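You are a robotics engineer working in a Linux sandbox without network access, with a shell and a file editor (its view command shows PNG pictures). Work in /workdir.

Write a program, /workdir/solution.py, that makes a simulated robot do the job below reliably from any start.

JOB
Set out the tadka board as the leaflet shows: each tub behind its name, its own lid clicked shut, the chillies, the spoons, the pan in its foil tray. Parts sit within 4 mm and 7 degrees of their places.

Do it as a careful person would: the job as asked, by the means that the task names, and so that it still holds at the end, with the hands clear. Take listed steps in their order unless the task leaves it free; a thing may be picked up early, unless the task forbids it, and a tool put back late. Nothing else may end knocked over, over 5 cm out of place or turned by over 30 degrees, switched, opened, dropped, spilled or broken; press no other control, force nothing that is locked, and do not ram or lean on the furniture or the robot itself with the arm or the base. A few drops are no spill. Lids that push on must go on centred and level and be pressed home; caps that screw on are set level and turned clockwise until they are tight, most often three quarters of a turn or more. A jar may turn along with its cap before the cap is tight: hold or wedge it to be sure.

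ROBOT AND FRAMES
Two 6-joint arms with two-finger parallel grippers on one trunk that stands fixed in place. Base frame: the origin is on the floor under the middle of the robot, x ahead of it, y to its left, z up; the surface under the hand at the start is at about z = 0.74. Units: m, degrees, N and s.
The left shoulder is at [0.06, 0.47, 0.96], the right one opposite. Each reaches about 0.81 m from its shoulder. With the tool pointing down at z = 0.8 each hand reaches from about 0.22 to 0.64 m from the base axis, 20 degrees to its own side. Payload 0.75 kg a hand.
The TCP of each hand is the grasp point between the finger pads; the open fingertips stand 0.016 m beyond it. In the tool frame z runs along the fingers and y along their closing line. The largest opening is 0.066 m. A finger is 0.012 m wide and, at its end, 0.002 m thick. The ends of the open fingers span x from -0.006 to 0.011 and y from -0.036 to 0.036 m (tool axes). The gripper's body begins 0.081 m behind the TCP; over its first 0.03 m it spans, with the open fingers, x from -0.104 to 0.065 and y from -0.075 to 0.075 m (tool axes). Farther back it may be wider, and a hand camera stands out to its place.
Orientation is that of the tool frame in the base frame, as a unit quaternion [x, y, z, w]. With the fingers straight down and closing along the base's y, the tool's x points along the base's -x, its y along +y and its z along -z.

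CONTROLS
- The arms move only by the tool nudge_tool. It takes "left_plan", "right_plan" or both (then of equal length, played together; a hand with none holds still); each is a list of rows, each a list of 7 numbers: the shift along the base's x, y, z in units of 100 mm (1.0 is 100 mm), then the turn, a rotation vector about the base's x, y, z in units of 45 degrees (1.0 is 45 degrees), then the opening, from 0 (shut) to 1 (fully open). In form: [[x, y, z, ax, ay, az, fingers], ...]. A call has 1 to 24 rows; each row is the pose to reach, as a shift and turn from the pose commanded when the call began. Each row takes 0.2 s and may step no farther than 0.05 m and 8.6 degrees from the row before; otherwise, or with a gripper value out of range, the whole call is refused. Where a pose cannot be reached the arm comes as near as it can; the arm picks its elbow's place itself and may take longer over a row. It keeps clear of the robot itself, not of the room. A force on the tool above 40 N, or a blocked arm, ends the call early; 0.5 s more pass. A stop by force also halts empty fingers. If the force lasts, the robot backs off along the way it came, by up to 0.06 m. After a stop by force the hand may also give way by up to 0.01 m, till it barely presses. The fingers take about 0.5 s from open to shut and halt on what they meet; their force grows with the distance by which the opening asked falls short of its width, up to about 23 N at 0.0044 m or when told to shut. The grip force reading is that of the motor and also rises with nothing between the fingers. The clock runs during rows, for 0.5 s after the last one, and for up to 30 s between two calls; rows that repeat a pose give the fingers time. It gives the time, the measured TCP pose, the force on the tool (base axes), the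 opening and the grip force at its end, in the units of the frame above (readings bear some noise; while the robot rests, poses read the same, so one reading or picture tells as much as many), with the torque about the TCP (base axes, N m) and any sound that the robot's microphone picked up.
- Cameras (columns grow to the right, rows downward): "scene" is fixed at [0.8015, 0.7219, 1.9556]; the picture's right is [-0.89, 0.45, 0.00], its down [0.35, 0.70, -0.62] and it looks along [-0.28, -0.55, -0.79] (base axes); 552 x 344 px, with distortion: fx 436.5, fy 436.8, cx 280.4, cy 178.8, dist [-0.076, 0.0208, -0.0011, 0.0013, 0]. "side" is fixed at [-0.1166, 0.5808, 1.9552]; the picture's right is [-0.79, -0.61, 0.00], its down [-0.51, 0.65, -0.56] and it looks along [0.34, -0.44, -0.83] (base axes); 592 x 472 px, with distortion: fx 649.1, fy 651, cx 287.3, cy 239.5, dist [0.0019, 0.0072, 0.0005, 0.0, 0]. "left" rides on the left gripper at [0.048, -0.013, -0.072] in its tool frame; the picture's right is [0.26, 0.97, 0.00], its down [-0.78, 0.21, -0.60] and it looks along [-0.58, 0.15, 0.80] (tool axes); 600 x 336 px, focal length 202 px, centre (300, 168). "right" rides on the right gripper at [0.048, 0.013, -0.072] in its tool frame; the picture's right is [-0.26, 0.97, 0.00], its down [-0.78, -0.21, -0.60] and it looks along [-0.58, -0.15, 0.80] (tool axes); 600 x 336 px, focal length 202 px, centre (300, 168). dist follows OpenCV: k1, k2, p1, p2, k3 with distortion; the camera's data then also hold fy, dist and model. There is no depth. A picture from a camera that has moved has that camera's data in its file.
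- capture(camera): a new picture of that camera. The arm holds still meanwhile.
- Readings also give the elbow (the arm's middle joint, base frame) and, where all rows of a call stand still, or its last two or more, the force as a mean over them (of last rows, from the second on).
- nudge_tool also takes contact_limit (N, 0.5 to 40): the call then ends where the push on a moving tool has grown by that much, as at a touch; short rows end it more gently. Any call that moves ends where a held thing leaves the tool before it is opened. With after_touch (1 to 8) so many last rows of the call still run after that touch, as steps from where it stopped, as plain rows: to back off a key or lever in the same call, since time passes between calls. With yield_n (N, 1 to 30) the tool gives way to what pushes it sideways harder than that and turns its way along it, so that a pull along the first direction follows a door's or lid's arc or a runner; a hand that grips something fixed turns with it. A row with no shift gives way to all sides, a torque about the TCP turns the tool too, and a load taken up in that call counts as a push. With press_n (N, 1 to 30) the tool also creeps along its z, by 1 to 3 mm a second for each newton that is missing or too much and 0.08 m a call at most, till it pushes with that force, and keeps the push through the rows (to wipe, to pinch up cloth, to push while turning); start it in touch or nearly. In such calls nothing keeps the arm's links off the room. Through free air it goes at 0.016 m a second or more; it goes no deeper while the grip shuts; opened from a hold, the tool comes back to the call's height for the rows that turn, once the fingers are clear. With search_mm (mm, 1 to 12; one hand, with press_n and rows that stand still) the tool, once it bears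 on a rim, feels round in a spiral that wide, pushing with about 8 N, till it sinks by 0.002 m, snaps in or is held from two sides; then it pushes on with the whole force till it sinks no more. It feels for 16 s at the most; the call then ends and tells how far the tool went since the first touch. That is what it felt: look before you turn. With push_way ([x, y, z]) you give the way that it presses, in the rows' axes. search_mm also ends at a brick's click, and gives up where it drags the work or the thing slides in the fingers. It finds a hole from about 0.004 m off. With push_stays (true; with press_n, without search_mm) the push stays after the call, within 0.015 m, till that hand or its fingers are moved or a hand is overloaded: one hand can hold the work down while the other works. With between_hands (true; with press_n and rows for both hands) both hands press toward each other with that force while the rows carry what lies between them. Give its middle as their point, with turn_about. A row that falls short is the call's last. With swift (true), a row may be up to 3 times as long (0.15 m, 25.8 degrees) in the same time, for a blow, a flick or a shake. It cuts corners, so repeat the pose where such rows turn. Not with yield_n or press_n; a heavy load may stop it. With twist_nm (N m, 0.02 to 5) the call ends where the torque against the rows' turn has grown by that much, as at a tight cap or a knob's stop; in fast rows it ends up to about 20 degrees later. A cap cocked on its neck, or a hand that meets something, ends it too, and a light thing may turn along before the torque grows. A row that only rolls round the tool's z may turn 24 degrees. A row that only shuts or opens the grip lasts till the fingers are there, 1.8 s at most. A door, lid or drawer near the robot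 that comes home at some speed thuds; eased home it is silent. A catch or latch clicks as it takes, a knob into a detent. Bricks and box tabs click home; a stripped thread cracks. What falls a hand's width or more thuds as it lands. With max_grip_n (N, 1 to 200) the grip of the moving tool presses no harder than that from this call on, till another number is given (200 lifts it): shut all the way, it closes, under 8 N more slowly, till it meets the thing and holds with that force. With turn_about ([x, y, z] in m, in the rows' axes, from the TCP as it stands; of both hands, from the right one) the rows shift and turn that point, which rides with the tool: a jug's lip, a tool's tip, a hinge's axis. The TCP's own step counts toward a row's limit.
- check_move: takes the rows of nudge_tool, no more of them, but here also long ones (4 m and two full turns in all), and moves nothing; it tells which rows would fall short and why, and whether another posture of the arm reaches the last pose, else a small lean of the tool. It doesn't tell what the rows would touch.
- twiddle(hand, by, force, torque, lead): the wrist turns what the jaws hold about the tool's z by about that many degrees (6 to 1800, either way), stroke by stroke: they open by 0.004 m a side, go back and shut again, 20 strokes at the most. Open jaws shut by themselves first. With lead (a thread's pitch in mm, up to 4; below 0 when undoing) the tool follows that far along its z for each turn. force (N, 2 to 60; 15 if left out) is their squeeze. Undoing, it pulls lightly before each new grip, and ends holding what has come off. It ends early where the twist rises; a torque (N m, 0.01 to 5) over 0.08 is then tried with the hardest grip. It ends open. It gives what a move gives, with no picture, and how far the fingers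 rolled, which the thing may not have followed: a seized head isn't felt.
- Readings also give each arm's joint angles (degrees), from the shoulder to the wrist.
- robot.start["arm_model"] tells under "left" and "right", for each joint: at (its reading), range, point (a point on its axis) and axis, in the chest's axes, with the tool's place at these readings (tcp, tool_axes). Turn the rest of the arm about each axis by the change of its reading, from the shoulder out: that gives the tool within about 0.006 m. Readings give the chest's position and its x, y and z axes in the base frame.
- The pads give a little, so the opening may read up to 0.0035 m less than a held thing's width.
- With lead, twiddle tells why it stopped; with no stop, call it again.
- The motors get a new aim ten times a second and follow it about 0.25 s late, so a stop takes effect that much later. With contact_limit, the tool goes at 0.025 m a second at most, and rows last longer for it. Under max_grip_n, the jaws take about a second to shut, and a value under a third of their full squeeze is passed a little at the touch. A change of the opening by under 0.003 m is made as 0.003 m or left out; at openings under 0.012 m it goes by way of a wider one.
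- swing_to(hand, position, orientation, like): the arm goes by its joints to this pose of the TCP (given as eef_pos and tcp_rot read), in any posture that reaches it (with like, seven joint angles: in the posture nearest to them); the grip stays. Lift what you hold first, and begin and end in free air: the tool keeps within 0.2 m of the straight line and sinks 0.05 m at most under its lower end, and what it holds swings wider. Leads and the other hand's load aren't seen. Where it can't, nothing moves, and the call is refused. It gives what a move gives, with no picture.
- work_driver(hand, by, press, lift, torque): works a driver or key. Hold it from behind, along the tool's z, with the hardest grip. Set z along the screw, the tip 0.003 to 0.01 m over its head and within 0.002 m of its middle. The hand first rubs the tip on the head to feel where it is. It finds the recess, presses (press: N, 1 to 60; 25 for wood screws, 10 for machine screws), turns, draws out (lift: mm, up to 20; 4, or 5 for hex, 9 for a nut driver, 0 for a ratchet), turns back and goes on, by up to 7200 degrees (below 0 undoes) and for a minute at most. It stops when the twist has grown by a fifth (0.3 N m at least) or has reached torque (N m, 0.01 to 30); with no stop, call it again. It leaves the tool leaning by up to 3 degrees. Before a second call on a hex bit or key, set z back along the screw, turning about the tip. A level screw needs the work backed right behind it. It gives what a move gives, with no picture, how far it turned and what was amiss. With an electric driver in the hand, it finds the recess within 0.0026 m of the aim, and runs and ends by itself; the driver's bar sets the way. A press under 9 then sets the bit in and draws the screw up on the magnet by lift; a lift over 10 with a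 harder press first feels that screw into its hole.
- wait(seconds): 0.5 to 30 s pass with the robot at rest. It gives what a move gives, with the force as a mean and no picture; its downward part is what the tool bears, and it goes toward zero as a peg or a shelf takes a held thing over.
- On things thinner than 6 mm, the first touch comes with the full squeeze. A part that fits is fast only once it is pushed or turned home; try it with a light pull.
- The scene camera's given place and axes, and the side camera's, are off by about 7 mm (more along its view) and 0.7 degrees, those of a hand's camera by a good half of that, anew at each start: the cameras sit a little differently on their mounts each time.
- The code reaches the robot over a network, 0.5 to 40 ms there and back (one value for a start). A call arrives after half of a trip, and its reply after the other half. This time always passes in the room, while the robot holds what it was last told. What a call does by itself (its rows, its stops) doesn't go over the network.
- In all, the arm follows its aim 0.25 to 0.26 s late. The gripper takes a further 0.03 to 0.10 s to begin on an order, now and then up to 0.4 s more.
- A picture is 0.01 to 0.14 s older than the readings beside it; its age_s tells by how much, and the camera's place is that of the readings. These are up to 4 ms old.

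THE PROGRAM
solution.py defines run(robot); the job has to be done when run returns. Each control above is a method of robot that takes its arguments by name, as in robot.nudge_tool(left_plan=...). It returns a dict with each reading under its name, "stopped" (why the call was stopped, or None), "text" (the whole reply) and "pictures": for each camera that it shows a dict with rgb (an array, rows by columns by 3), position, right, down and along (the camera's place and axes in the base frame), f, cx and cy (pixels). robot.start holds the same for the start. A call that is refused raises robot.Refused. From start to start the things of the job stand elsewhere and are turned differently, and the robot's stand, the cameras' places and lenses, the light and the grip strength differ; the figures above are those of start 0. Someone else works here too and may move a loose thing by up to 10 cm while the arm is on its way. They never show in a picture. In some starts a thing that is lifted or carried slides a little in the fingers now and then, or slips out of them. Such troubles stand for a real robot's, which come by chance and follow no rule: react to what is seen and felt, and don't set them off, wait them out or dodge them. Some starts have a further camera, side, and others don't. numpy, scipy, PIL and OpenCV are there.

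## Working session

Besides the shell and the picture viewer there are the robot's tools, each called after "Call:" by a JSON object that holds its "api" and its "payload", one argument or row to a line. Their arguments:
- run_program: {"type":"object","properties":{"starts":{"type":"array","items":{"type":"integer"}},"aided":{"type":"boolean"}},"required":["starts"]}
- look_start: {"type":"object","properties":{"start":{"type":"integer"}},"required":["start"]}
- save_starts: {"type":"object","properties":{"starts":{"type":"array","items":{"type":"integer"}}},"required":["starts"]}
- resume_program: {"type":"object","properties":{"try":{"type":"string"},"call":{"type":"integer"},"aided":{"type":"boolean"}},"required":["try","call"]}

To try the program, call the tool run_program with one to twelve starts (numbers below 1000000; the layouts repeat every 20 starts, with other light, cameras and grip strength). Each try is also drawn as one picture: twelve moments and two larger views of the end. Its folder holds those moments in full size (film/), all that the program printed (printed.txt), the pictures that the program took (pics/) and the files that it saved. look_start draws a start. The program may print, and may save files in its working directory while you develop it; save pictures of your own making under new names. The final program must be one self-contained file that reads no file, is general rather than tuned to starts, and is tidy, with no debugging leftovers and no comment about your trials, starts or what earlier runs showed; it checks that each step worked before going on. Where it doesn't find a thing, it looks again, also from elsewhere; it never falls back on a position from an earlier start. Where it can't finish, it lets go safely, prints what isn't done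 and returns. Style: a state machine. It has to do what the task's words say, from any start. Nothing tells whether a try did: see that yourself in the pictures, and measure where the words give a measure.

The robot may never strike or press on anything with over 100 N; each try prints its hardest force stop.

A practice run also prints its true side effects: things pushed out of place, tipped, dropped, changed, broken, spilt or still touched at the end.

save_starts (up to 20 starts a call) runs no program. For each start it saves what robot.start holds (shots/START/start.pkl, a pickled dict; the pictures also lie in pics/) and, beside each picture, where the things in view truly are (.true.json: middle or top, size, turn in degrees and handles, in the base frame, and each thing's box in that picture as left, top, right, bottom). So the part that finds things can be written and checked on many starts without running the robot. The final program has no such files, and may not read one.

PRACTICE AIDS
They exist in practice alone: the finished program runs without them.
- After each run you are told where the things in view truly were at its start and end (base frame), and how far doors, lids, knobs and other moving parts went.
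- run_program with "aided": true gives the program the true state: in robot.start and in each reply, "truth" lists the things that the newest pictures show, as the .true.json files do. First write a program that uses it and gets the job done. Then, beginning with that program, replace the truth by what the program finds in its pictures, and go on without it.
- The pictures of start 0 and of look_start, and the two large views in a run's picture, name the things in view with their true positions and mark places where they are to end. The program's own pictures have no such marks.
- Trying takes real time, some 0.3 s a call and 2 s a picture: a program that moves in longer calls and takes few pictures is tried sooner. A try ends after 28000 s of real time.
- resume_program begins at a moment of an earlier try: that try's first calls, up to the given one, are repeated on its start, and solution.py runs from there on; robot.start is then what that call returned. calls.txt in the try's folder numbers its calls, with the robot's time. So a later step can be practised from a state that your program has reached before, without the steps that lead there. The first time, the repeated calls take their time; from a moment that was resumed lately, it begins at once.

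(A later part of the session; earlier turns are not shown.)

Call:
{"api": "run_program", "payload": {
  "starts": [80,82,83,84,85,88,91,93,96,97,94,95],
  "aided": true
}}

```text
start 80: the program ran to its end; ended at 1111 s after 786 calls; force stops 0; side effects: none; picture: runs/075_start80/film.png
truly, at the start (base frame, m): tadka board middle [0.444, -0.033, 0.771], turned -92.0 degrees; ghee tub middle [0.54, -0.243, 0.773], turned -62.0 degrees; hing tub middle [0.477, -0.245, 0.773], turned -90.0 degrees; cumin tub middle [0.56, -0.391, 0.773], turned 8.0 degrees; mustard tub middle [0.477, -0.325, 0.773], turned -90.0 degrees; garlic tub middle [0.477, -0.405, 0.773], turned -90.0 degrees; turmeric tub middle [0.557, -0.325, 0.773], turned -90.0 degrees; large ghee spoon middle [0.573, 0.24, 0.818], turned -85.0 degrees; medium cumin spoon middle [0.561, 0.343, 0.811], turned -85.0 degrees; small hing spoon middle [0.563, 0.291, 0.806], turned -85.0 degrees; foil drip tray middle [0.455, 0.338, 0.762], turned -85.0 degrees; black tadka pan middle [0.333, 0.282, 0.77], turned -77.0 degrees; whole chilli middle [0.401, 0.198, 0.755], turned -94.0 degrees; whole chilli middle [0.453, 0.202, 0.755], turned -85.0 degrees; whole chilli middle [0.505, 0.207, 0.755], turned -76.0 degrees; yellow lid middle [0.317, -0.325, 0.755], turned 90.0 degrees
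truly, at the end (base frame, m): tadka board middle [0.408, -0.01, 0.771], turned -91.0 degrees; ghee tub middle [0.499, -0.049, 0.776], turned -92.0 degrees; hing tub middle [0.5, -0.12, 0.776], turned -90.0 degrees; cumin tub middle [0.421, -0.048, 0.776], turned -90.0 degrees; mustard tub middle [0.42, -0.119, 0.776], turned -91.0 degrees; garlic tub middle [0.339, -0.048, 0.776], turned -92.0 degrees; turmeric tub middle [0.34, -0.12, 0.776], turned -91.0 degrees; large ghee spoon middle [0.531, 0.107, 0.833], turned -91.0 degrees; medium cumin spoon middle [0.528, 0.059, 0.826], turned -91.0 degrees; small hing spoon middle [0.524, 0.019, 0.821], turned -91.0 degrees; foil drip tray middle [0.348, 0.062, 0.766], turned -56.0 degrees; black tadka pan middle [0.302, 0.062, 0.777], turned 180.0 degrees; whole chilli middle [0.459, 0.022, 0.774], turned 0.0 degrees; whole chilli middle [0.461, 0.103, 0.774], turned -2.0 degrees; whole chilli middle [0.462, 0.062, 0.774], turned 0.0 degrees; yellow lid middle [0.499, -0.049, 0.797], turned -46.0 degrees
The tadka board is set out.

start 82: the program ran to its end; ended at 1750 s after 1087 calls; force stops 0; side effects: none; picture: runs/075_start82/film.png
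truly, at the start (base frame, m): tadka board middle [0.525, 0.026, 0.771], turned -90.0 degrees; ghee tub middle [0.617, -0.189, 0.773], turned -91.0 degrees; hing tub middle [0.537, -0.188, 0.773], turned -91.0 degrees; cumin tub middle [0.628, -0.352, 0.773], turned -24.0 degrees; mustard tub middle [0.518, -0.266, 0.773], turned -79.0 degrees; garlic tub middle [0.532, -0.335, 0.773], turned 97.0 degrees; turmeric tub middle [0.615, -0.269, 0.773], turned -91.0 degrees; large ghee spoon middle [0.626, 0.305, 0.818], turned -85.0 degrees; medium cumin spoon middle [0.614, 0.408, 0.811], turned -85.0 degrees; small hing spoon middle [0.617, 0.356, 0.806], turned -85.0 degrees; foil drip tray middle [0.509, 0.403, 0.762], turned -85.0 degrees; black tadka pan middle [0.387, 0.347, 0.77], turned -77.0 degrees; whole chilli middle [0.454, 0.263, 0.755], turned -94.0 degrees; whole chilli middle [0.506, 0.267, 0.755], turned -85.0 degrees; whole chilli middle [0.559, 0.272, 0.755], turned -76.0 degrees; yellow lid middle [0.375, -0.265, 0.755], turned 89.0 degrees
truly, at the end (base frame, m): tadka board middle [0.414, 0.017, 0.771], turned -90.0 degrees; ghee tub middle [0.506, -0.022, 0.776], turned -91.0 degrees; hing tub middle [0.506, -0.095, 0.776], turned -90.0 degrees; cumin tub middle [0.427, -0.021, 0.776], turned -89.0 degrees; mustard tub middle [0.426, -0.094, 0.776], turned -90.0 degrees; garlic tub middle [0.346, -0.021, 0.776], turned -92.0 degrees; turmeric tub middle [0.347, -0.092, 0.776], turned -89.0 degrees; large ghee spoon middle [0.537, 0.136, 0.833], turned -90.0 degrees; medium cumin spoon middle [0.534, 0.088, 0.826], turned -90.0 degrees; small hing spoon middle [0.531, 0.047, 0.821], turned -90.0 degrees; foil drip tray middle [0.355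, 0.088, 0.765], turned 123.0 degrees; black tadka pan middle [0.308, 0.088, 0.777], turned 180.0 degrees; whole chilli middle [0.466, 0.09, 0.774], turned 0.0 degrees; whole chilli middle [0.467, 0.05, 0.774], turned 0.0 degrees; whole chilli middle [0.465, 0.129, 0.774], turned 0.0 degrees; yellow lid middle [0.506, -0.022, 0.797], turned -47.0 degrees
choose the hand, the grasp and the way (black lid): no grasp will do
choose the hand, the grasp and the way (black lid): no grasp will do
choose the hand, the grasp and the way (black lid): no grasp will do
choose the hand, the grasp and the way (black lid): no grasp will do
Not done: mustard tub, black lid

start 83: the program ran to its end; ended at 1614 s after 1265 calls; force stops 0; side effects: none; picture: runs/075_start83/film.png
truly, at the start (base frame, m): tadka board middle [0.54, 0.015, 0.771], turned -90.0 degrees; ghee tub middle [0.597, -0.182, 0.773], turned 69.0 degrees; hing tub middle [0.517, -0.19, 0.773], turned -26.0 degrees; cumin tub middle [0.607, -0.355, 0.773], turned -90.0 degrees; mustard tub middle [0.527, -0.275, 0.773], turned -90.0 degrees; garlic tub middle [0.527, -0.355, 0.773], turned -90.0 degrees; turmeric tub middle [0.607, -0.275, 0.773], turned -90.0 degrees; large ghee spoon middle [0.617, 0.271, 0.818], turned -88.0 degrees; medium cumin spoon middle [0.61, 0.375, 0.811], turned -88.0 degrees; small hing spoon middle [0.61, 0.322, 0.806], turned -88.0 degrees; foil drip tray middle [0.505, 0.375, 0.762], turned -88.0 degrees; black tadka pan middle [0.38, 0.326, 0.77], turned -80.0 degrees; whole chilli middle [0.443, 0.238, 0.755], turned -97.0 degrees; whole chilli middle [0.495, 0.24, 0.755], turned -88.0 degrees; whole chilli middle [0.548, 0.241, 0.755],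 turned -79.0 degrees; yellow lid middle [0.38, -0.278, 0.755], turned 94.0 degrees
truly, at the end (base frame, m): tadka board middle [0.418, 0.001, 0.771], turned -90.0 degrees; ghee tub middle [0.509, -0.036, 0.776], turned -92.0 degrees; hing tub middle [0.511, -0.109, 0.776], turned -88.0 degrees; cumin tub middle [0.431, -0.036, 0.776], turned -88.0 degrees; mustard tub middle [0.43, -0.108, 0.776], turned -87.0 degrees; garlic tub middle [0.35, -0.036, 0.776], turned -92.0 degrees; turmeric tub middle [0.351, -0.109, 0.776], turned -89.0 degrees; large ghee spoon middle [0.54, 0.12, 0.833], turned -90.0 degrees; medium cumin spoon middle [0.537, 0.075, 0.827], turned -90.0 degrees; small hing spoon middle [0.535, 0.033, 0.821], turned -90.0 degrees; foil drip tray middle [0.357, 0.072, 0.765], turned 102.0 degrees; black tadka pan middle [0.31, 0.071, 0.777], turned -179.0 degrees; whole chilli middle [0.471, 0.114, 0.774], turned 0.0 degrees; whole chilli middle [0.47, 0.074, 0.774], turned 0.0 degrees; whole chilli middle [0.47, 0.035, 0.774], turned 1.0 degrees; yellow lid middle [0.509, -0.036, 0.797], turned -40.0 degrees
lower it into its place and let go (black lid): it does not go in
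lower it into its place and let go (black lid): it does not go in
lower it into its place and let go (left chilli): it has slipped out
The tadka board is set out.

start 84: the program ran to its end; ended at 1140 s after 779 calls; force stops 0; side effects: none; picture: runs/075_start84/film.png
truly, at the start (base frame, m): tadka board middle [0.483, -0.023, 0.771], turned -88.0 degrees; ghee tub middle [0.545, -0.25, 0.773], turned -92.0 degrees; hing tub middle [0.465, -0.248, 0.773], turned -92.0 degrees; cumin tub middle [0.54, -0.41, 0.773], turned -92.0 degrees; mustard tub middle [0.454, -0.319, 0.773], turned -154.0 degrees; garlic tub middle [0.461, -0.407, 0.773], turned -92.0 degrees; turmeric tub middle [0.543, -0.33, 0.773], turned -92.0 degrees; large ghee spoon middle [0.563, 0.216, 0.818], turned -93.0 degrees; medium cumin spoon middle [0.566, 0.32, 0.811], turned -93.0 degrees; small hing spoon middle [0.561, 0.268, 0.806], turned -93.0 degrees; foil drip tray middle [0.461, 0.33, 0.762], turned -93.0 degrees; black tadka pan middle [0.332, 0.292, 0.77], turned -85.0 degrees; whole chilli middle [0.387, 0.199, 0.755], turned -102.0 degrees; whole chilli middle [0.439, 0.196, 0.755], turned -93.0 degrees; whole chilli middle [0.492, 0.193, 0.755], turned -84.0 degrees; yellow lid middle [0.303, -0.323, 0.755], turned 88.0 degrees
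truly, at the end (base frame, m): tadka board middle [0.416, -0.008, 0.771], turned -89.0 degrees; ghee tub middle [0.507, -0.044, 0.776], turned -89.0 degrees; hing tub middle [0.509, -0.117, 0.776], turned -89.0 degrees; cumin tub middle [0.427, -0.047, 0.776], turned -94.0 degrees; mustard tub middle [0.428, -0.119, 0.776], turned -91.0 degrees; garlic tub middle [0.349, -0.048, 0.776], turned -91.0 degrees; turmeric tub middle [0.35, -0.119, 0.776], turned -88.0 degrees; large ghee spoon middle [0.536, 0.114, 0.833], turned -89.0 degrees; medium cumin spoon middle [0.534, 0.066, 0.826], turned -89.0 degrees; small hing spoon middle [0.53, 0.026, 0.821], turned -89.0 degrees; foil drip tray middle [0.355, 0.062, 0.765], turned 78.0 degrees; black tadka pan middle [0.308, 0.061, 0.777], turned -179.0 degrees; whole chilli middle [0.465, 0.025, 0.774], turned 0.0 degrees; whole chilli middle [0.465, 0.066, 0.774], turned 1.0 degrees; whole chilli middle [0.467, 0.107, 0.774], turned 1.0 degrees; yellow lid middle [0.507, -0.044, 0.797], turned -47.0 degrees
Not done: red lid

start 85: the program ran to its end; ended at 1075 s after 791 calls; force stops 0; side effects: none; picture: runs/075_start85/film.png
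truly, at the start (base frame, m): tadka board middle [0.411, 0.019, 0.771], turned -88.0 degrees; ghee tub middle [0.557, -0.195, 0.773], turned -90.0 degrees; hing tub middle [0.477, -0.195, 0.773], turned -90.0 degrees; cumin tub middle [0.557, -0.355, 0.773], turned -90.0 degrees; mustard tub middle [0.477, -0.275, 0.773], turned -90.0 degrees; garlic tub middle [0.476, -0.341, 0.773], turned 32.0 degrees; turmeric tub middle [0.568, -0.278, 0.773], turned 163.0 degrees; large ghee spoon middle [0.576, 0.284, 0.818], turned -89.0 degrees; medium cumin spoon middle [0.571, 0.388, 0.811], turned -89.0 degrees; small hing spoon middle [0.57, 0.336, 0.806], turned -89.0 degrees; foil drip tray middle [0.466, 0.39, 0.762], turned -89.0 degrees; black tadka pan middle [0.34, 0.344, 0.77], turned -81.0 degrees; whole chilli middle [0.401, 0.255, 0.755], turned -98.0 degrees; whole chilli middle [0.454, 0.255, 0.755], turned -89.0 degrees; whole chilli middle [0.506, 0.256, 0.755], turned -80.0 degrees; yellow lid middle [0.317, -0.275, 0.755], turned 90.0 degrees
truly, at the end (base frame, m): tadka board middle [0.41, 0.02, 0.771], turned -88.0 degrees; ghee tub middle [0.502, -0.017, 0.776], turned -89.0 degrees; hing tub middle [0.506, -0.088, 0.776], turned -88.0 degrees; cumin tub middle [0.424, -0.017, 0.776], turned -87.0 degrees; mustard tub middle [0.425, -0.091, 0.776], turned -90.0 degrees; garlic tub middle [0.345, -0.02, 0.776], turned -90.0 degrees; turmeric tub middle [0.347, -0.091, 0.776], turned -87.0 degrees; large ghee spoon middle [0.529, 0.141, 0.833], turned -88.0 degrees; medium cumin spoon middle [0.528, 0.094, 0.826], turned -88.0 degrees; small hing spoon middle [0.525, 0.054, 0.821], turned -88.0 degrees; foil drip tray middle [0.347, 0.089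, 0.766], turned 104.0 degrees; black tadka pan middle [0.3, 0.088, 0.777], turned -178.0 degrees; whole chilli middle [0.461, 0.055, 0.774], turned 1.0 degrees; whole chilli middle [0.459, 0.093, 0.774], turned 2.0 degrees; whole chilli middle [0.46, 0.135, 0.774], turned 2.0 degrees; yellow lid middle [0.502, -0.017, 0.797], turned -43.0 degrees
The tadka board is set out.

start 88: the program ran to its end; ended at 1393 s after 971 calls; force stops 0; side effects: td drip broken; picture: runs/075_start88/film.png
truly, at the start (base frame, m): tadka board middle [0.479, -0.021, 0.771], turned -90.0 degrees; ghee tub middle [0.557, -0.245, 0.773], turned -90.0 degrees; hing tub middle [0.497, -0.23, 0.773], turned -161.0 degrees; cumin tub middle [0.572, -0.411, 0.773], turned 138.0 degrees; mustard tub middle [0.477, -0.325, 0.773], turned -90.0 degrees; garlic tub middle [0.477, -0.405, 0.773], turned -90.0 degrees; turmeric tub middle [0.573, -0.311, 0.773], turned 171.0 degrees; large ghee spoon middle [0.567, 0.215, 0.818], turned -94.0 degrees; medium cumin spoon middle [0.572, 0.319, 0.811], turned -94.0 degrees; small hing spoon middle [0.566, 0.267, 0.806], turned -94.0 degrees; foil drip tray middle [0.467, 0.331, 0.762], turned -94.0 degrees; black tadka pan middle [0.337, 0.296, 0.77], turned -86.0 degrees; whole chilli middle [0.39, 0.202, 0.755], turned -103.0 degrees; whole chilli middle [0.443, 0.198, 0.755], turned -94.0 degrees; whole chilli middle [0.495, 0.194, 0.755], turned -85.0 degrees; yellow lid middle [0.317, -0.325, 0.755], turned 90.0 degrees
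truly, at the end (base frame, m): tadka board middle [0.42, -0.018, 0.771], turned -90.0 degrees; ghee tub middle [0.513, -0.056, 0.776], turned -91.0 degrees; hing tub middle [0.513, -0.128, 0.776], turned -89.0 degrees; cumin tub middle [0.433, -0.056, 0.776], turned -88.0 degrees; mustard tub middle [0.433, -0.129, 0.776], turned -91.0 degrees; garlic tub middle [0.353, -0.057, 0.776], turned -91.0 degrees; turmeric tub middle [0.353, -0.127, 0.776], turned -90.0 degrees; large ghee spoon middle [0.542, 0.101, 0.833], turned -90.0 degrees; medium cumin spoon middle [0.54, 0.054, 0.826], turned -90.0 degrees; small hing spoon middle [0.537, 0.015, 0.821], turned -92.0 degrees; foil drip tray middle [0.359, 0.053, 0.77], turned 102.0 degrees; black tadka pan middle [0.312, 0.053, 0.778], turned 180.0 degrees; whole chilli middle [0.471, 0.014, 0.774], turned -1.0 degrees; whole chilli middle [0.475, 0.094, 0.774], turned 1.0 degrees; whole chilli middle [0.471, 0.055, 0.774], turned 0.0 degrees; yellow lid middle [0.513, -0.056, 0.797], turned -44.0 degrees
The tadka board is set out.

start 91: the program ran to its end; ended at 1132 s after 768 calls; force stops 0; side effects: none; picture: runs/075_start91/film.png
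truly, at the start (base frame, m): tadka board middle [0.455, -0.073, 0.771], turned -90.0 degrees; ghee tub middle [0.579, -0.28, 0.773], turned -90.0 degrees; hing tub middle [0.499, -0.28, 0.773], turned -90.0 degrees; cumin tub middle [0.579, -0.44, 0.773], turned -90.0 degrees; mustard tub middle [0.499, -0.36, 0.773], turned -90.0 degrees; garlic tub middle [0.499, -0.44, 0.773], turned -90.0 degrees; turmeric tub middle [0.579, -0.36, 0.773], turned -90.0 degrees; large ghee spoon middle [0.559, 0.217, 0.818], turned -88.0 degrees; medium cumin spoon middle [0.553, 0.32, 0.811], turned -88.0 degrees; small hing spoon middle [0.553, 0.268, 0.806], turned -88.0 degrees; foil drip tray middle [0.447, 0.321, 0.762], turned -88.0 degrees; black tadka pan middle [0.323, 0.271, 0.77], turned -80.0 degrees; whole chilli middle [0.386, 0.183, 0.755], turned -97.0 degrees; whole chilli middle [0.438, 0.185, 0.755], turned -88.0 degrees; whole chilli middle [0.491, 0.187, 0.755], turned -79.0 degrees; yellow lid middle [0.349, -0.349, 0.755], turned -90.0 degrees
truly, at the end (base frame, m): tadka board middle [0.405, -0.023, 0.771], turned -91.0 degrees; ghee tub middle [0.498, -0.063, 0.776], turned -93.0 degrees; hing tub middle [0.497, -0.135, 0.776], turned -90.0 degrees; cumin tub middle [0.418, -0.06, 0.776], turned -90.0 degrees; mustard tub middle [0.416, -0.132, 0.776], turned -91.0 degrees; garlic tub middle [0.337, -0.061, 0.776], turned -91.0 degrees; turmeric tub middle [0.336, -0.134, 0.776], turned -92.0 degrees; large ghee spoon middle [0.528, 0.098, 0.833], turned -91.0 degrees; medium cumin spoon middle [0.525, 0.047, 0.827], turned -91.0 degrees; small hing spoon middle [0.521, 0.006, 0.821], turned -91.0 degrees; foil drip tray middle [0.347, 0.05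, 0.765], turned -80.0 degrees; black tadka pan middle [0.296, 0.049, 0.777], turned 179.0 degrees; whole chilli middle [0.456, 0.007, 0.774], turned -1.0 degrees; whole chilli middle [0.458, 0.088, 0.774], turned 0.0 degrees; whole chilli middle [0.458, 0.048, 0.774], turned 0.0 degrees; yellow lid middle [0.498, -0.063, 0.797], turned -135.0 degrees
bring it over its place (yellow lid): it has slipped out
The tadka board is set out.

start 93: the program ran to its end; ended at 1076 s after 817 calls; force stops 0; side effects: none; picture: runs/075_start93/film.png
truly, at the start (base frame, m): tadka board middle [0.464, 0.018, 0.771], turned -93.0 degrees; ghee tub middle [0.557, -0.195, 0.773], turned -90.0 degrees; hing tub middle [0.477, -0.195, 0.773], turned -90.0 degrees; cumin tub middle [0.576, -0.364, 0.773], turned -120.0 degrees; mustard tub middle [0.477, -0.275, 0.773], turned -90.0 degrees; garlic tub middle [0.477, -0.355, 0.773], turned -90.0 degrees; turmeric tub middle [0.566, -0.26, 0.773], turned -47.0 degrees; large ghee spoon middle [0.58, 0.288, 0.818], turned -89.0 degrees; medium cumin spoon middle [0.574, 0.392, 0.811], turned -89.0 degrees; small hing spoon middle [0.573, 0.34, 0.806], turned -89.0 degrees; foil drip tray middle [0.469, 0.394, 0.762], turned -89.0 degrees; black tadka pan middle [0.344, 0.346, 0.77], turned -81.0 degrees; whole chilli middle [0.405, 0.258, 0.755], turned -98.0 degrees; whole chilli middle [0.458, 0.259, 0.755], turned -89.0 degrees; whole chilli middle [0.51, 0.26, 0.755], turned -80.0 degrees; yellow lid middle [0.317, -0.275, 0.755], turned 90.0 degrees
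truly, at the end (base frame, m): tadka board middle [0.413, 0.008, 0.771], turned -90.0 degrees; ghee tub middle [0.505, -0.032, 0.776], turned -93.0 degrees; hing tub middle [0.506, -0.102, 0.776], turned -89.0 degrees; cumin tub middle [0.427, -0.03, 0.776], turned -90.0 degrees; mustard tub middle [0.424, -0.101, 0.776], turned -90.0 degrees; garlic tub middle [0.346, -0.031, 0.776], turned -92.0 degrees; turmeric tub middle [0.346, -0.102, 0.776], turned -90.0 degrees; large ghee spoon middle [0.537, 0.126, 0.833], turned -90.0 degrees; medium cumin spoon middle [0.534, 0.077, 0.826], turned -90.0 degrees; small hing spoon middle [0.53, 0.037, 0.821], turned -90.0 degrees; foil drip tray middle [0.35, 0.082, 0.765], turned 101.0 degrees; black tadka pan middle [0.307, 0.08, 0.777], turned 179.0 degrees; whole chilli middle [0.465, 0.04, 0.774], turned 0.0 degrees; whole chilli middle [0.465, 0.08, 0.774], turned 0.0 degrees; whole chilli middle [0.466, 0.119, 0.774], turned -1.0 degrees; yellow lid middle [0.505, -0.032, 0.797], turned -38.0 degrees
The tadka board is set out.

start 96: the program ran to its end; ended at 1292 s after 954 calls; force stops 0; side effects: none; picture: runs/075_start96/film.png
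truly, at the start (base frame, m): tadka board middle [0.468, 0.032, 0.771], turned -89.0 degrees; ghee tub middle [0.568, -0.199, 0.773], turned -91.0 degrees; hing tub middle [0.469, -0.2, 0.773], turned -169.0 degrees; cumin tub middle [0.564, -0.359, 0.773], turned -91.0 degrees; mustard tub middle [0.486, -0.278, 0.773], turned -91.0 degrees; garlic tub middle [0.484, -0.357, 0.773], turned -91.0 degrees; turmeric tub middle [0.557, -0.266, 0.773], turned 49.0 degrees; large ghee spoon middle [0.552, 0.276, 0.818], turned -91.0 degrees; medium cumin spoon middle [0.551, 0.38, 0.811], turned -91.0 degrees; small hing spoon middle [0.548, 0.328, 0.806], turned -91.0 degrees; foil drip tray middle [0.445, 0.385, 0.762], turned -91.0 degrees; black tadka pan middle [0.318, 0.342, 0.77], turned -83.0 degrees; whole chilli middle [0.377, 0.252, 0.755], turned -100.0 degrees; whole chilli middle [0.429, 0.251, 0.755], turned -91.0 degrees; whole chilli middle [0.482, 0.25, 0.755], turned -82.0 degrees; yellow lid middle [0.326, -0.274, 0.755], turned 89.0 degrees
truly, at the end (base frame, m): tadka board middle [0.418, 0.01, 0.771], turned -89.0 degrees; ghee tub middle [0.509, -0.027, 0.776], turned -88.0 degrees; hing tub middle [0.51, -0.099, 0.776], turned -89.0 degrees; cumin tub middle [0.432, -0.026, 0.776], turned -88.0 degrees; mustard tub middle [0.431, -0.1, 0.776], turned -88.0 degrees; garlic tub middle [0.35, -0.03, 0.776], turned -91.0 degrees; turmeric tub middle [0.352, -0.101, 0.776], turned -88.0 degrees; large ghee spoon middle [0.538, 0.132, 0.833], turned -89.0 degrees; medium cumin spoon middle [0.537, 0.082, 0.826], turned -89.0 degrees; small hing spoon middle [0.534, 0.042, 0.821], turned -89.0 degrees; foil drip tray middle [0.357, 0.081,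 0.765], turned 103.0 degrees; black tadka pan middle [0.31, 0.081, 0.777], turned -179.0 degrees; whole chilli middle [0.469, 0.044, 0.774], turned 1.0 degrees; whole chilli middle [0.469, 0.084, 0.774], turned 2.0 degrees; whole chilli middle [0.467, 0.123, 0.774], turned 2.0 degrees; yellow lid middle [0.509, -0.027, 0.797], turned -46.0 degrees
The tadka board is set out.

start 97: the program ran to its end; ended at 1081 s after 759 calls; force stops 0; side effects: none; picture: runs/075_start97/film.png
truly, at the start (base frame, m): tadka board middle [0.485, -0.03, 0.771], turned -93.0 degrees; ghee tub middle [0.607, -0.245, 0.773], turned -90.0 degrees; hing tub middle [0.533, -0.255, 0.773], turned -15.0 degrees; cumin tub middle [0.607, -0.405, 0.773], turned -90.0 degrees; mustard tub middle [0.527, -0.325, 0.773], turned -90.0 degrees; garlic tub middle [0.527, -0.405, 0.773], turned -90.0 degrees; turmeric tub middle [0.618, -0.327, 0.773], turned -98.0 degrees; large ghee spoon middle [0.621, 0.26, 0.818], turned -87.0 degrees; medium cumin spoon middle [0.612, 0.364, 0.811], turned -87.0 degrees; small hing spoon middle [0.612, 0.312, 0.806], turned -87.0 degrees; foil drip tray middle [0.506, 0.361, 0.762], turned -87.0 degrees; black tadka pan middle [0.383, 0.309, 0.77], turned -79.0 degrees; whole chilli middle [0.448, 0.223, 0.755], turned -96.0 degrees; whole chilli middle [0.51, 0.22, 0.755], turned -98.0 degrees; whole chilli middle [0.552, 0.229, 0.755], turned -78.0 degrees; yellow lid middle [0.367, -0.325, 0.755], turned 90.0 degrees
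truly, at the end (base frame, m): tadka board middle [0.408, -0.002, 0.771], turned -94.0 degrees; ghee tub middle [0.498, -0.045, 0.776], turned -93.0 degrees; hing tub middle [0.492, -0.119, 0.776], turned -94.0 degrees; cumin tub middle [0.419, -0.039, 0.776], turned -92.0 degrees; mustard tub middle [0.412, -0.111, 0.776], turned -95.0 degrees; garlic tub middle [0.336, -0.035, 0.776], turned -96.0 degrees; turmeric tub middle [0.333, -0.108, 0.776], turned -94.0 degrees; large ghee spoon middle [0.538, 0.109, 0.833], turned -94.0 degrees; medium cumin spoon middle [0.532, 0.061, 0.827], turned -94.0 degrees; small hing spoon middle [0.527, 0.021, 0.821], turned -94.0 degrees; foil drip tray middle [0.353, 0.073, 0.765], turned 119.0 degrees; black tadka pan middle [0.307, 0.077, 0.777], turned 177.0 degrees; whole chilli middle [0.466, 0.067, 0.774], turned -5.0 degrees; whole chilli middle [0.47, 0.107, 0.774], turned -4.0 degrees; whole chilli middle [0.462, 0.027, 0.774], turned -4.0 degrees; yellow lid middle [0.498, -0.045, 0.797], turned -48.0 degrees
take the part (white lid): the fingers missed it
The tadka board is set out.

start 94: the program ran to its end; ended at 2075 s after 1400 calls; force stops 0; side effects: td drip broken; td chilli0 is still touched; picture: runs/075_start94/film.png
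truly, at the start (base frame, m): tadka board middle [0.441, 0.026, 0.771], turned -2.0 degrees; ghee tub middle [0.588, -0.182, 0.773], turned -163.0 degrees; hing tub middle [0.492, -0.18, 0.773], turned -87.0 degrees; cumin tub middle [0.579, -0.336, 0.773], turned -87.0 degrees; mustard tub middle [0.495, -0.26, 0.773], turned -87.0 degrees; garlic tub middle [0.499, -0.339, 0.773], turned -87.0 degrees; turmeric tub middle [0.575, -0.256, 0.773], turned -87.0 degrees; large ghee spoon middle [0.569, 0.281, 0.818], turned -84.0 degrees; medium cumin spoon middle [0.556, 0.385, 0.811], turned -84.0 degrees; small hing spoon middle [0.559, 0.333, 0.806], turned -84.0 degrees; foil drip tray middle [0.451, 0.378, 0.762], turned -84.0 degrees; black tadka pan middle [0.33, 0.321, 0.77], turned -76.0 degrees; whole chilli middle [0.398, 0.237, 0.755], turned -93.0 degrees; whole chilli middle [0.45, 0.242, 0.755], turned -84.0 degrees; whole chilli middle [0.502, 0.247, 0.755], turned -75.0 degrees; yellow lid middle [0.328, -0.286, 0.755], turned 96.0 degrees
truly, at the end (base frame, m): tadka board middle [0.352, 0.012, 0.771], turned -1.0 degrees; ghee tub middle [0.392, 0.103, 0.776], turned -3.0 degrees; hing tub middle [0.463, 0.101, 0.776], turned 0.0 degrees; cumin tub middle [0.39, 0.023, 0.776], turned 1.0 degrees; mustard tub middle [0.461, 0.021, 0.776], turned -3.0 degrees; garlic tub middle [0.389, -0.056, 0.776], turned -2.0 degrees; turmeric tub middle [0.461, -0.057, 0.776], turned 0.0 degrees; large ghee spoon middle [0.231, 0.133, 0.833], turned -1.0 degrees; medium cumin spoon middle [0.279, 0.132, 0.827], turned -1.0 degrees; small hing spoon middle [0.334, 0.082, 0.771], turned 154.0 degrees; foil drip tray middle [0.28, -0.048, 0.766], turned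 146.0 degrees; black tadka pan middle [0.279, -0.096, 0.777], turned -91.0 degrees; whole chilli middle [0.319, 0.062, 0.784], turned 88.0 degrees; whole chilli middle [0.28, 0.065, 0.774], turned 87.0 degrees; whole chilli middle [0.24, 0.066, 0.774], turned 89.0 degrees; yellow lid middle [0.392, 0.103, 0.797], turned 51.0 degrees
choose the hand, the grasp and the way (small spoon): no grasp will do
choose the hand, the grasp and the way (small spoon): no grasp will do
choose the hand, the grasp and the way (small spoon): no grasp will do
choose the hand, the grasp and the way (small spoon): no grasp will do
lution.py", line 2622, in _move
    r=_mv(s,*a,**k); j=_J[0]
  File "solution.py", line 1359, in move
    self.send(aims)
    ~~~~~~~~~^^^^^^
  File "solution.py", line 1345, in send
    self.read(self.robot.nudge_tool(**{self.hand + "_plan": self.rows(batch)}, **options))
              ~~~~~~~~~~~~~~~~~~~~~^^^^^^^^^^^^^^^^^^^^^^^^^^^^^^^^^^^^^^^^^^^^^^^^^^^^^^
  File "solution.py", line 2495, in call
    if len(s.log)>globals().get('_MAX',2500): raise RuntimeError('too many calls')
                                              ^^^^^^^^^^^^^^^^^^^^^^^^^^^^^^^^^^^^
RuntimeError: too many calls

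start 95: the program ran to its end; ended at 1496 s after 1075 calls; force stops 0; side effects: td drip broken; picture: runs/075_start95/film.png
truly, at the start (base frame, m): tadka board middle [0.509, 0.029, 0.771], turned -86.0 degrees; ghee tub middle [0.568, -0.183, 0.773], turned 162.0 degrees; hing tub middle [0.482, -0.184, 0.773], turned 76.0 degrees; cumin tub middle [0.557, -0.355, 0.773], turned -90.0 degrees; mustard tub middle [0.483, -0.262, 0.773], turned 36.0 degrees; garlic tub middle [0.477, -0.355, 0.773], turned -90.0 degrees; turmeric tub middle [0.557, -0.275, 0.773], turned -90.0 degrees; large ghee spoon middle [0.694, 0.278, 0.743], turned -78.0 degrees; medium cumin spoon middle [0.571, 0.388, 0.811], turned -92.0 degrees; small hing spoon middle [0.567, 0.336, 0.806], turned -92.0 degrees; foil drip tray middle [0.466, 0.396, 0.762], turned -92.0 degrees; black tadka pan middle [0.338, 0.355, 0.77], turned -84.0 degrees; whole chilli middle [0.395, 0.263, 0.755], turned -101.0 degrees; whole chilli middle [0.447, 0.261, 0.755], turned -92.0 degrees; whole chilli middle [0.5, 0.259, 0.755], turned -83.0 degrees; yellow lid middle [0.317, -0.275, 0.755], turned 90.0 degrees
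truly, at the end (base frame, m): tadka board middle [0.428, 0.003, 0.771], turned -89.0 degrees; ghee tub middle [0.52, -0.033, 0.776], turned -89.0 degrees; hing tub middle [0.522, -0.104, 0.776], turned -88.0 degrees; cumin tub middle [0.441, -0.035, 0.776], turned -89.0 degrees; mustard tub middle [0.441, -0.107, 0.776], turned -89.0 degrees; garlic tub middle [0.361, -0.036, 0.776], turned -90.0 degrees; turmeric tub middle [0.362, -0.108, 0.776], turned -89.0 degrees; large ghee spoon middle [0.548, 0.124, 0.833], turned -89.0 degrees; medium cumin spoon middle [0.546, 0.077, 0.826], turned -89.0 degrees; small hing spoon middle [0.544, 0.037, 0.821], turned -91.0 degrees; foil drip tray middle [0.366, 0.074, 0.77], turned 103.0 degrees; black tadka pan middle [0.32, 0.072, 0.779], turned -179.0 degrees; whole chilli middle [0.479, 0.037, 0.774], turned 2.0 degrees; whole chilli middle [0.481, 0.075, 0.774], turned 1.0 degrees; whole chilli middle [0.479, 0.118, 0.774], turned 0.0 degrees; yellow lid middle [0.52, -0.033, 0.797], turned -40.0 degrees
take the part (medium spoon): it sticks in its slot
bring it over its place (pan): stopped in row 5 (left hand): the held thing left the tool; the commanded pose is now the measured one
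The tadka board is set out.
```

```bash
cd /workdir/dev; ls ../runs/075_start88*; for s in 88 95 94; do echo "== $s"; ./part.sh 075_start$s "foil" 130 | grep -v "^GRASP\|held\|^PLAN" | sed -E 's/change r\[[^]]*\] s\[[^]]*\]//' | cut -c1-140 | head -${N:-26}; done
```

```text
calls.txt
film
film.png
log.pkl
log.txt
pics
printed.txt
rec.pkl
snap.pkl
solution.py
== 88
 left head 23->-136 lean 20 off 0mm 67d cpu 2.3
 refit foil tray p130 ok 0.77/384  
 nip 4.4/1.0 5.1/0.3 4.4/0.3 3.7/2.7 4.1/1.2 4.1/0.6 4.4/0.1 3.7/2.2 3.1/0.9 3.7/0.0 3.4/0.1 3.1/0.7 2.7/2.1 3.1/0.0 3.1/1.3 2.7/2
 w 2.7 g 3.1
 lower [0. 0.] -> 3.2 r[-0.5 -0.2 0. ] s[ 1.7 -2.3 2.2] [-1.5, 0.9, 0.9]
 POKES now 8/8y12
 refit foil tray p135 ok ...  miss r[ 4.6 -3.3 -67.4] s[7. 3.9 8.2] 
COAX foil tray #632 t881
 POKES (56.6 8.4) 7/7y12 7/7y12 | (57.1 7.8) 6/5y12 6/5y12 | (56.7 9.7) 7/4y13 7/4y14 | (56.5 8.2) 6/5y13 6/5y13 | (57.5 8.0) 6/6y
 refit foil tray p139 ok ...  miss r[ 6.7 -1.8 0.1] s[0.3 0.3 6.8] 
COAX foil tray #672 t939
 POKES (56.8 7.3) 5/5y12 6/5y12 | (56.9 7.5) 6/5y12 7/6y12 | (56.3 7.2) 5/5y12 6/5y12 | (56.0 7.4) 6/6y13 7/7y13 | (56.6 7.0) 6/7y
 refit foil tray p143 ok ...  miss r[ 6.3 -3.3 -0.1] s[0.3 1.6 2.1] 
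COAX foil tray #712 t997
 POKES (56.0 7.4) 6/6y12 6/7y12 | (57.0 7.0) 5/6y12 6/6y12 | (55.5 7.3) 5/6y12 6/6y12 | (56.6 6.8) 6/6y12 6/6y12 | (56.6 7.0) 6/6y
 refit foil tray p147 ok ...  miss r[ 7.5 -2.6 -0.2] s[0.3 1.3 1.7] 
COAX foil tray #752 t1056
 POKES (56.4 6.8) 5/5y12 5/5y12 | (56.9 7.0) 5/5y12 5/5y12 | (56.3 6.6) 5/6y12 5/5y12 | (55.3 7.0) 5/5y13 5/5y13 | (53.9 6.7) 5/6y
 refit foil tray p151 ok ...  miss r[ 5.7 -3.4 -0.1] s[1.2 0.5 0.1] 
COAX foil tray #792 t1115
 POKES (56.4 6.9) 5/6y12 5/5y12 | (57.1 6.8) 5/6y12 5/5y13 | (56.3 6.5) 5/5y12 5/5y12 | (56.6 6.8) 5/6y12 6/7y12 | (54.7 6.9) 5/6y
 refit foil tray p155 ok ...  miss r[ 5.6 -3.5 -0.1] s[1.2 0.4 0.1] 
COAX foil tray #832 t1174
 POKES (56.5 7.0) 5/5y12 5/5y12 | (57.1 7.1) 5/6y12 6/7y12 | (56.4 6.7) 4/5y12 5/5y12 | (56.7 6.6) 5/6y12 5/6y12 | (55.6 6.4) 5/6y
 refit foil tray p159 ok ...  miss r[ 5.8 -3.5 -0.1] s[ 1.2 0.4 -0.3] 
== 95
 left head 113->45 lean 20 off 0mm 22d cpu 2.0
 refit foil tray p139 ok 0.76/348  
 nip 4.3/0.5 4.6/0.1 5.0/0.0 4.0/2.3 4.0/1.9 4.3/0.5 4.3/0.3 5.0/0.0 4.0/3.3
 w 23.8 g 0.0
 left head 30->-135 lean 20 off 0mm 67d cpu 2.2
 refit foil tray p142 ok 0.75/387  
 nip 5.3/0.5 4.6/0.1 4.6/0.0 5.0/0.0 5.0/0.1 4.0/0.1 4.0/0.0 4.0/0.1 3.6/0.1 4.0/0.1 4.0/0.1 4.0/0.0 4.3/0.0 3.0/0.8 3.0/0.3 2.6/2
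 w 2.6 g 3.2
 lower [0. 0.] -> 0.3 r[-0. -0.1 -0.1] s[-0.1 0.1 -0.7] [1.2, -2.5, -2.9]
 POKES now 7/6y11
 refit foil tray p147 ok ...  miss r[ 7. -1.7 0.1] s[0.6 0.5 6.2] 
COAX foil tray #747 t999
 POKES (56.7 8.5) 6/6y12 7/6y12 | (56.8 8.1) 6/5y12 6/5y12 | (56.1 8.2) 7/6y12 6/6y12 | (57.0 8.0) 5/5y12 6/5y12 | (56.9 8.2) 6/6y
 refit foil tray p151 ok ...  miss r[ 1.7 -5.6 0.4] s[ 1.6 -0.7 7.6] 
COAX foil tray #786 t1055
 POKES (56.3 7.8) 5/5y13 6/4y12 | (56.8 7.8) 6/5y12 7/6y12 | (56.0 7.1) 6/5y12 6/6y12 | (54.7 8.3) 6/6y13 6/5y13 | (55.8 7.4) 6/6y
 refit foil tray p155 ok ...  miss r[ 6. -3.9 -0.1] s[0.6 1. 6.1] 
COAX foil tray #826 t1113
 POKES (56.3 7.4) 5/5y12 5/5y12 | (57.2 7.4) 5/5y12 6/5y12 | (56.4 7.2) 5/5y12 5/5y12 | (56.8 7.1) 5/5y12 5/5y12 | (54.5 7.0) 5/6y
 refit foil tray p159 ok ...  miss r[ 5.2 -3.7 -0.1] s[ 1.5 -0.6 2.7] 
COAX foil tray #866 t1170
 POKES (56.4 7.0) 5/5y12 5/5y12 | (57.1 7.5) 5/5y12 5/5y12 | (56.2 6.6) 5/5y12 5/5y12 | (54.5 7.2) 5/6y12 5/5y12 | (54.7 6.6) 5/6y
 refit foil tray p163 ok ...  miss r[ 4.8 -3.9 -0. ] s[ 1.6 -0.6 1.9] 
COAX foil tray #906 t1228
 POKES (56.6 6.9) 5/5y12 5/5y12 | (56.5 7.3) 5/5y12 5/5y12 | (52.6 6.8) 5/5y12 5/5y12 | (52.4 6.8) 5/6y13 5/6y12 | (53.7 7.0) 5/6y
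 refit foil tray p167 ok ...  miss r[ 4.7 -4. -0. ] s[ 2.1 -0.8 0.9] 
== 94
 left head -158->-46 lean 0neg off 0mm 113d cpu 12.4
 refit foil tray p144 ok 0.81/382  
 nip 4.5/0.2 5.0/0.4 4.0/0.5 4.0/0.3 3.7/1.8 4.0/1.2 4.0/0.5 4.0/0.5 3.7/1.0 3.7/2.6
 w 23.8 g 0.1
 left head 30->-46 lean 10 off 0mm 67d cpu 18.7
 refit foil tray p147 ok 0.81/382  
 nip 4.5/0.2 4.7/0.7 4.5/0.2 4.7/0.0 4.7/0.0 4.3/1.7 4.5/0.3 4.3/1.1 4.3/0.2 4.7/0.0 4.3/1.6 4.5/0.0 4.0/3.1
 w 24.0 g 0.1
 left head -120->-46 lean 10 off 0mm 90d cpu 20.6
 refit foil tray p150 ok 0.81/381  
 nip 4.5/0.1 4.7/0.1 5.0/0.1 5.0/0.1 4.7/0.2 3.5/0.3 3.2/0.6 3.0/2.2 3.0/2.4 3.0/2.2 3.0/2.5
 w 3.2 g 2.8
 lower [0. 0.] -> 1.6 r[0.2 0. 0.2] s[ 0.9 -0.2 0.6] [-1.4, 5.8, 0.2]
 POKES now 7/7y11
 refit foil tray p155 ok ...  miss r[ 5.6 -1.6 0.1] s[1.3 0.8 5.4] 
COAX foil tray #733 t1082
 POKES (56.1 8.2) 8/7y10 7/7y9 | (57.1 7.3) 6/5y10 7/7y11 | (56.1 8.0) 8/7y10 7/7y9 | (56.6 7.3) 7/6y9 7/7y8 | (56.7 7.3) 8/7y8 7/
 refit foil tray p159 ok ...  miss r[ 5.8 -2.1 0.1] s[1.1 1.8 6.7] 
COAX foil tray #770 t1141
 POKES (55.9 7.9) 7/7y7 7/7y6 | (56.8 7.2) 7/6y7 7/7y7 | (55.8 7.8) 8/7y6 7/7y6 | (56.5 7.2) 7/6y5 7/7y5 | (55.6 7.2) 6/6y4 7/6y4 
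 refit foil tray p163 ok ...  miss r[ 4.8 -1.2 -0. ] s[1.6 1.9 7.4] 
COAX foil tray #811 t1203
 POKES (55.7 7.1) 6/6y4 7/6y5 | (56.7 7.0) 7/7y7 8/7y7 | (56.0 7.3) 8/8y6 8/7y4 | (56.2 7.1) 8/8y5 8/7y6 | (55.5 7.0) 8/8y5 7/7y4 
 refit foil tray p167 ok ...  miss r[ 4.9 -4.3 0.1] s[1.7 1.8 7.6] 
COAX foil tray #852 t1265
 POKES (55.6 7.4) 7/7y4 8/7y4 | (56.0 7.1) 7/7y5 7/7y5 | (56.0 7.7) 8/7y5 8/7y4 | (56.1 7.1) 8/8y5 8/8y5 | (55.2 7.2) 8/8y5 7/7y4 
```

```bash
cd /workdir/dev; cat ../exp/truthlog.py | cut -c1-220; for s in 80 82 83 84 85 91 93 96 97 88 95; do echo "== $s"; grep -h "POKES" ../runs/075_start$s*/log.txt | sed -E 's/ +/ /g; s/POKES //; s/y1[0-9]//g' | cut -c1-140|head -4; done
```

```text
def _T(s,name):
    for n,k,r in s.robot.log[::-1]:
        for t in r.get('truth') or []:
            if name in t['name']: return t
def _ft(s):
    t,b=_T(s,'foil'),_T(s,'board')
    return t and b and '%d/%dy%d'%(round(t['centre'][2]*1000-765),t['tilt'],(t['yaw']-b['yaw'])%22.5)
_mv=Arm.move
def _move(s,*a,**k):
    r=_mv(s,*a,**k); j=_J[0]
    if 'push' in k:
        p=apply(inverse(j.scene.board.place@j.scene.foil.goal)@s.tool,FINGER_EDGES[1])/MM
        j.pk=getattr(j,'pk',[])+['(%.1f %.1f)'%(norm(p[:2]),p[2]),_ft(j)]
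    elif k.get('stride')==.008 and getattr(j,'pk',0): j.pk+=[_ft(j),'|']
    return r
Arm.move=_move
_ck=Job.check
def _check(s):
    if s.part is s.scene.foil: _log('  POKES',*getattr(s,'pk',[]),'now',_ft(s)); s.pk=[]
    return _ck(s)
Job.check=_check
== 80
 now 9/9
 now 6/6
 (56.6 8.5) 6/5 1/1 | (57.7 7.9) 1/0 0/0 | (57.3 6.9) 1/0 1/0 | (57.4 7.9) 0/0 1/0 | (58.0 6.6) 1/0 1/0 | now 1/0
== 82
 now 7/6
 (57.3 6.9) 0/0 1/0 | (57.4 7.2) 0/0 0/0 | (57.1 7.1) 0/0 0/0 | (57.2 7.1) 0/0 0/0 | (57.8 6.9) 0/0 0/0 | now 0/0
== 83
 now 8/8
 (55.3 8.4) 7/6 7/6 | (57.2 8.9) 5/5 6/5 | (56.6 7.7) 6/5 6/5 | (56.6 7.9) 5/5 5/5 | (57.4 7.6) 6/5 6/5 | now 6/5
 (56.4 7.6) 5/5 6/5 | (57.4 8.1) 6/5 6/5 | (56.4 7.5) 5/5 5/5 | (56.6 7.5) 5/6 5/5 | (56.9 7.6) 5/5 5/5 | now 5/5
 (56.7 7.5) 5/5 5/5 | (57.4 7.5) 5/5 5/5 | (56.1 7.6) 5/5 5/5 | (56.7 7.6) 5/5 5/5 | (54.6 7.4) 5/6 5/5 | now 5/5
== 84
 now 8/7
 (56.1 8.6) 6/6y8 7/6y8 | (57.5 7.8) 5/5y8 0/0y8 | (56.6 6.9) 0/0y8 0/0y8 | (57.1 7.0) 0/0y8 0/0y8 | (57.5 6.9) 0/0y9 0/0y9 | now 0/0y9
== 85
 now 7/6
 (57.5 8.0) 1/0 1/0 | (58.2 7.7) 1/0 1/0 | (57.7 8.2) 1/0 1/0 | (57.9 9.1) 0/0 1/0 | (58.9 7.8) 0/0 1/0 | now 1/0
== 91
 now 0/0
== 93
 now 5/4
 (57.8 7.4) 0/0 0/0 | (58.2 8.3) 0/0 0/0 | (58.7 6.6) 0/0 0/0 | (58.5 7.8) 0/0 0/0 | (59.1 6.6) 0/0 0/0 | now 0/0
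== 96
 now 7/7
 (55.9 9.4) 7/5 7/4 | (56.6 7.9) 6/6 7/6 | (56.4 8.0) 6/6 7/6 | (56.4 7.4) 7/6 7/6 | (57.1 7.6) 6/6 7/6 | now 7/6
 (56.3 7.4) 6/5 6/5 | (56.9 7.5) 6/5 6/5 | (56.0 7.3) 6/5 6/5 | (56.0 7.5) 6/6 6/5 | (55.7 6.9) 5/6 6/5 | now 6/5
 (56.4 6.9) 5/5 6/5 | (57.2 7.3) 5/5 5/5 | (55.5 7.1) 5/5 5/5 | (56.7 7.3) 5/5 6/5 | (56.5 6.9) 5/5 6/5 | now 6/5
== 97
 now 7/5
 (56.6 7.5) 5/5 5/5 | (57.7 6.6) 0/0 0/0 | (56.9 6.6) 0/0 0/0 | (57.2 6.4) 0/0 0/0 | (57.8 6.6) 0/0 0/0 | now 0/0
== 88
 now 8/8
 (56.6 8.4) 7/7 7/7 | (57.1 7.8) 6/5 6/5 | (56.7 9.7) 7/4 7/4 | (56.5 8.2) 6/5 6/5 | (57.5 8.0) 6/6 7/6 | now 7/6
 (56.8 7.3) 5/5 6/5 | (56.9 7.5) 6/5 7/6 | (56.3 7.2) 5/5 6/5 | (56.0 7.4) 6/6 7/7 | (56.6 7.0) 6/7 6/6 | now 6/6
 (56.0 7.4) 6/6 6/7 | (57.0 7.0) 5/6 6/6 | (55.5 7.3) 5/6 6/6 | (56.6 6.8) 6/6 6/6 | (56.6 7.0) 6/6 6/6 | now 6/6
== 95
 now 7/6
 (56.7 8.5) 6/6 7/6 | (56.8 8.1) 6/5 6/5 | (56.1 8.2) 7/6 6/6 | (57.0 8.0) 5/5 6/5 | (56.9 8.2) 6/6 7/6 | now 7/6
 (56.3 7.8) 5/5 6/4 | (56.8 7.8) 6/5 7/6 | (56.0 7.1) 6/5 6/6 | (54.7 8.3) 6/6 6/5 | (55.8 7.4) 6/6 7/7 | now 7/7
 (56.3 7.4) 5/5 5/5 | (57.2 7.4) 5/5 6/5 | (56.4 7.2) 5/5 5/5 | (56.8 7.1) 5/5 5/5 | (54.5 7.0) 5/6 5/5 | now 5/5
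```

```bash
cd /workdir/dev; for s in 83 96; do echo "== $s"; grep -h "POKES" ../runs/075_start$s*/log.txt | sed -E 's/ +/ /g; s/POKES //; s/y1[0-9]//g' | cut -c1-140|tail -n +5; ./part.sh 075_start$s foil | grep -o "miss.*" | tr '\n' ' '; echo; done; for d in ../runs/073_start* ../runs/074_start{47,49,52,61,66,70}*; do echo "== ${d: -11}"; grep -h "POKES" $d/log.txt | sed -E 's/ +/ /g; s/POKES //; s/ [0-9]+\/[0-9]+y[0-9]+ ([0-9]+\/)/ \1/g' | cut -c1-150|head -5; done
```

```text
== 83
 (56.5 7.3) 5/5 0/1 | (57.4 6.6) 0/1 0/1 | (56.5 6.3) 0/1 0/1 | (57.0 6.3) 0/1 0/1 | (56.9 6.2) 0/1 0/1 | now 0/1
miss r[ 6.2 -3.1 0.2] s[1.4 0.9 7.2]  miss r[ 4.8 -3.3 -0.1] s[ 0.6 -0.1 5.1]  miss r[ 5. -3.2 -0.1] s[ 1.3 -0.4 3.8]  miss r[ 4.8 -3.2 -0.1] s[ 1.3 -0.2 3.1]  miss r[-0.8 -0.2 -0. ] s[ 0.4 0.3 -2.2]  
== 96
 (56.3 7.1) 5/5 5/5 | (55.5 7.6) 5/5 5/5 | (55.8 6.8) 5/5 5/5 | (51.9 7.2) 5/6 5/5 | (51.2 6.7) 5/6 5/5 | now 5/5
 (56.4 6.6) 5/5 5/5 | (56.7 7.3) 5/6 5/5 | (55.2 6.7) 5/5 5/5 | (54.0 6.8) 5/6 5/6 | (53.4 6.6) 5/6 5/5 | now 5/5
 (56.7 6.9) 0/1 0/1 | (57.3 5.7) 0/1 0/1 | (56.9 5.7) 0/1 0/1 | (57.1 5.7) 0/1 0/1 | (57.4 5.6) 0/1 0/1 | now 0/1
miss r[ 6.5 -1.4 0.1] s[1. 0.5 5.1]  miss r[ 7.3 -1.5 0.1] s[0.2 0.2 6.3]  miss r[ 5.4 -3.7 0.2] s[ 1.3 -0.3 3.6]  miss r[ 5. -5. 0.] s[0.9 0.2 3.2]  miss r[ 5.3 -4.2 -0. ] s[ 1.6 -0.4 1.5]  miss r[ 5.1 -4.1 -0. ] s[ 1.5 -0.2 1.1]  miss r[ 1. -1.4 -0. ] s[-0.2 -0.9 -3.9]  
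== 073_start42
 now 6/6y11
 (55.8 8.6) 8/7y12 | (56.9 8.2) 7/6y12 | (57.0 8.0) 1/0y12 | (57.6 7.3) 1/0y12 | (57.6 7.3) 1/1y12 | now 1/1y12
== 073_start46
 now 7/5y11
 (55.7 7.5) 5/5y10 | (57.3 6.8) 0/0y10 | (57.2 6.6) 1/0y10 | (56.9 6.3) 1/0y10 | (56.9 6.6) 1/0y10 | now 1/0y10
== 073_start50
 now 9/8y10
 (56.3 8.8) 7/7y10 | (57.2 9.0) 7/6y12 | (56.4 8.8) 7/6y11 | (56.4 8.6) 7/6y10 | (56.3 7.9) 7/6y11 | now 7/6y11
 (56.7 9.1) 7/6y11 | (56.9 9.0) 7/6y12 | (56.8 8.6) 7/6y12 | (56.9 8.5) 7/6y12 | (56.3 7.9) 7/6y12 | now 7/6y12
 (56.7 8.6) 7/6y12 | (56.6 8.3) 7/7y14 | (55.6 8.2) 7/7y10 | (56.1 8.9) 7/6y12 | (56.5 7.7) 7/6y11 | now 7/6y11
 (56.9 9.0) 7/6y11 | (56.9 8.7) 7/6y9 | (57.5 8.6) 7/6y11 | (57.3 8.0) 7/6y12 | (57.2 7.6) 7/7y11 | now 7/7y11
== 073_start54
 now 1/0y11
== 074_start47
 now 0/0y11
== 074_start49
 now 8/7y11
 (55.8 8.0) 7/6y11 | (57.4 8.0) 1/0y11 | (57.1 6.9) 1/0y11 | (57.6 7.1) 1/0y11 | (58.1 6.9) 1/0y11 | now 1/0y11
== 074_start52
 now 0/0y12
== 074_start61
 now 7/7y11
 (56.4 8.3) 6/6y10 | (57.6 7.5) 6/5y10 | (57.1 6.6) 1/0y10 | (57.5 7.3) 1/0y10 | (58.0 6.3) 1/0y10 | now 1/0y10
== 074_start66
 now 10/9y10
 (54.7 8.3) 7/6y11 | (56.7 8.2) 7/6y13 | (56.1 7.5) 5/5y13 | (54.2 7.9) 6/5y13 | (55.4 7.8) 6/5y13 | now 6/5y13
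 (56.3 7.6) 6/5y13 | (56.9 7.8) 7/6y13 | (55.8 7.4) 5/5y13 | (54.9 8.0) 5/5y12 | (55.5 7.4) 5/5y12 | now 5/5y12
 (53.5 7.6) 5/5y12 | (57.0 7.7) 5/5y12 | (56.0 7.1) 5/5y12 | (51.6 7.7) 6/5y12 | (54.9 7.1) 6/5y12 | now 6/5y12
 (55.3 7.3) 6/5y12 | (54.3 7.8) 6/5y12 | (53.8 7.2) 5/5y12 | (51.3 7.7) 5/5y12 | (50.7 6.9) 6/5y12 | now 6/5y12
== 074_start70
 now 7/7y10
 (56.2 8.5) 7/7y9 | (57.2 7.6) 7/7y10 | (56.1 8.2) 7/7y9 | (56.6 7.8) 7/7y10 | (56.7 7.5) 7/7y7 | now 7/7y7
 (56.3 8.6) 3/3y9 | (57.1 10.3) 2/1y9 | (56.5 6.0) 0/0y9 | (57.0 6.2) 0/0y9 | (57.4 6.4) 0/0y10 | now 0/0y10
```

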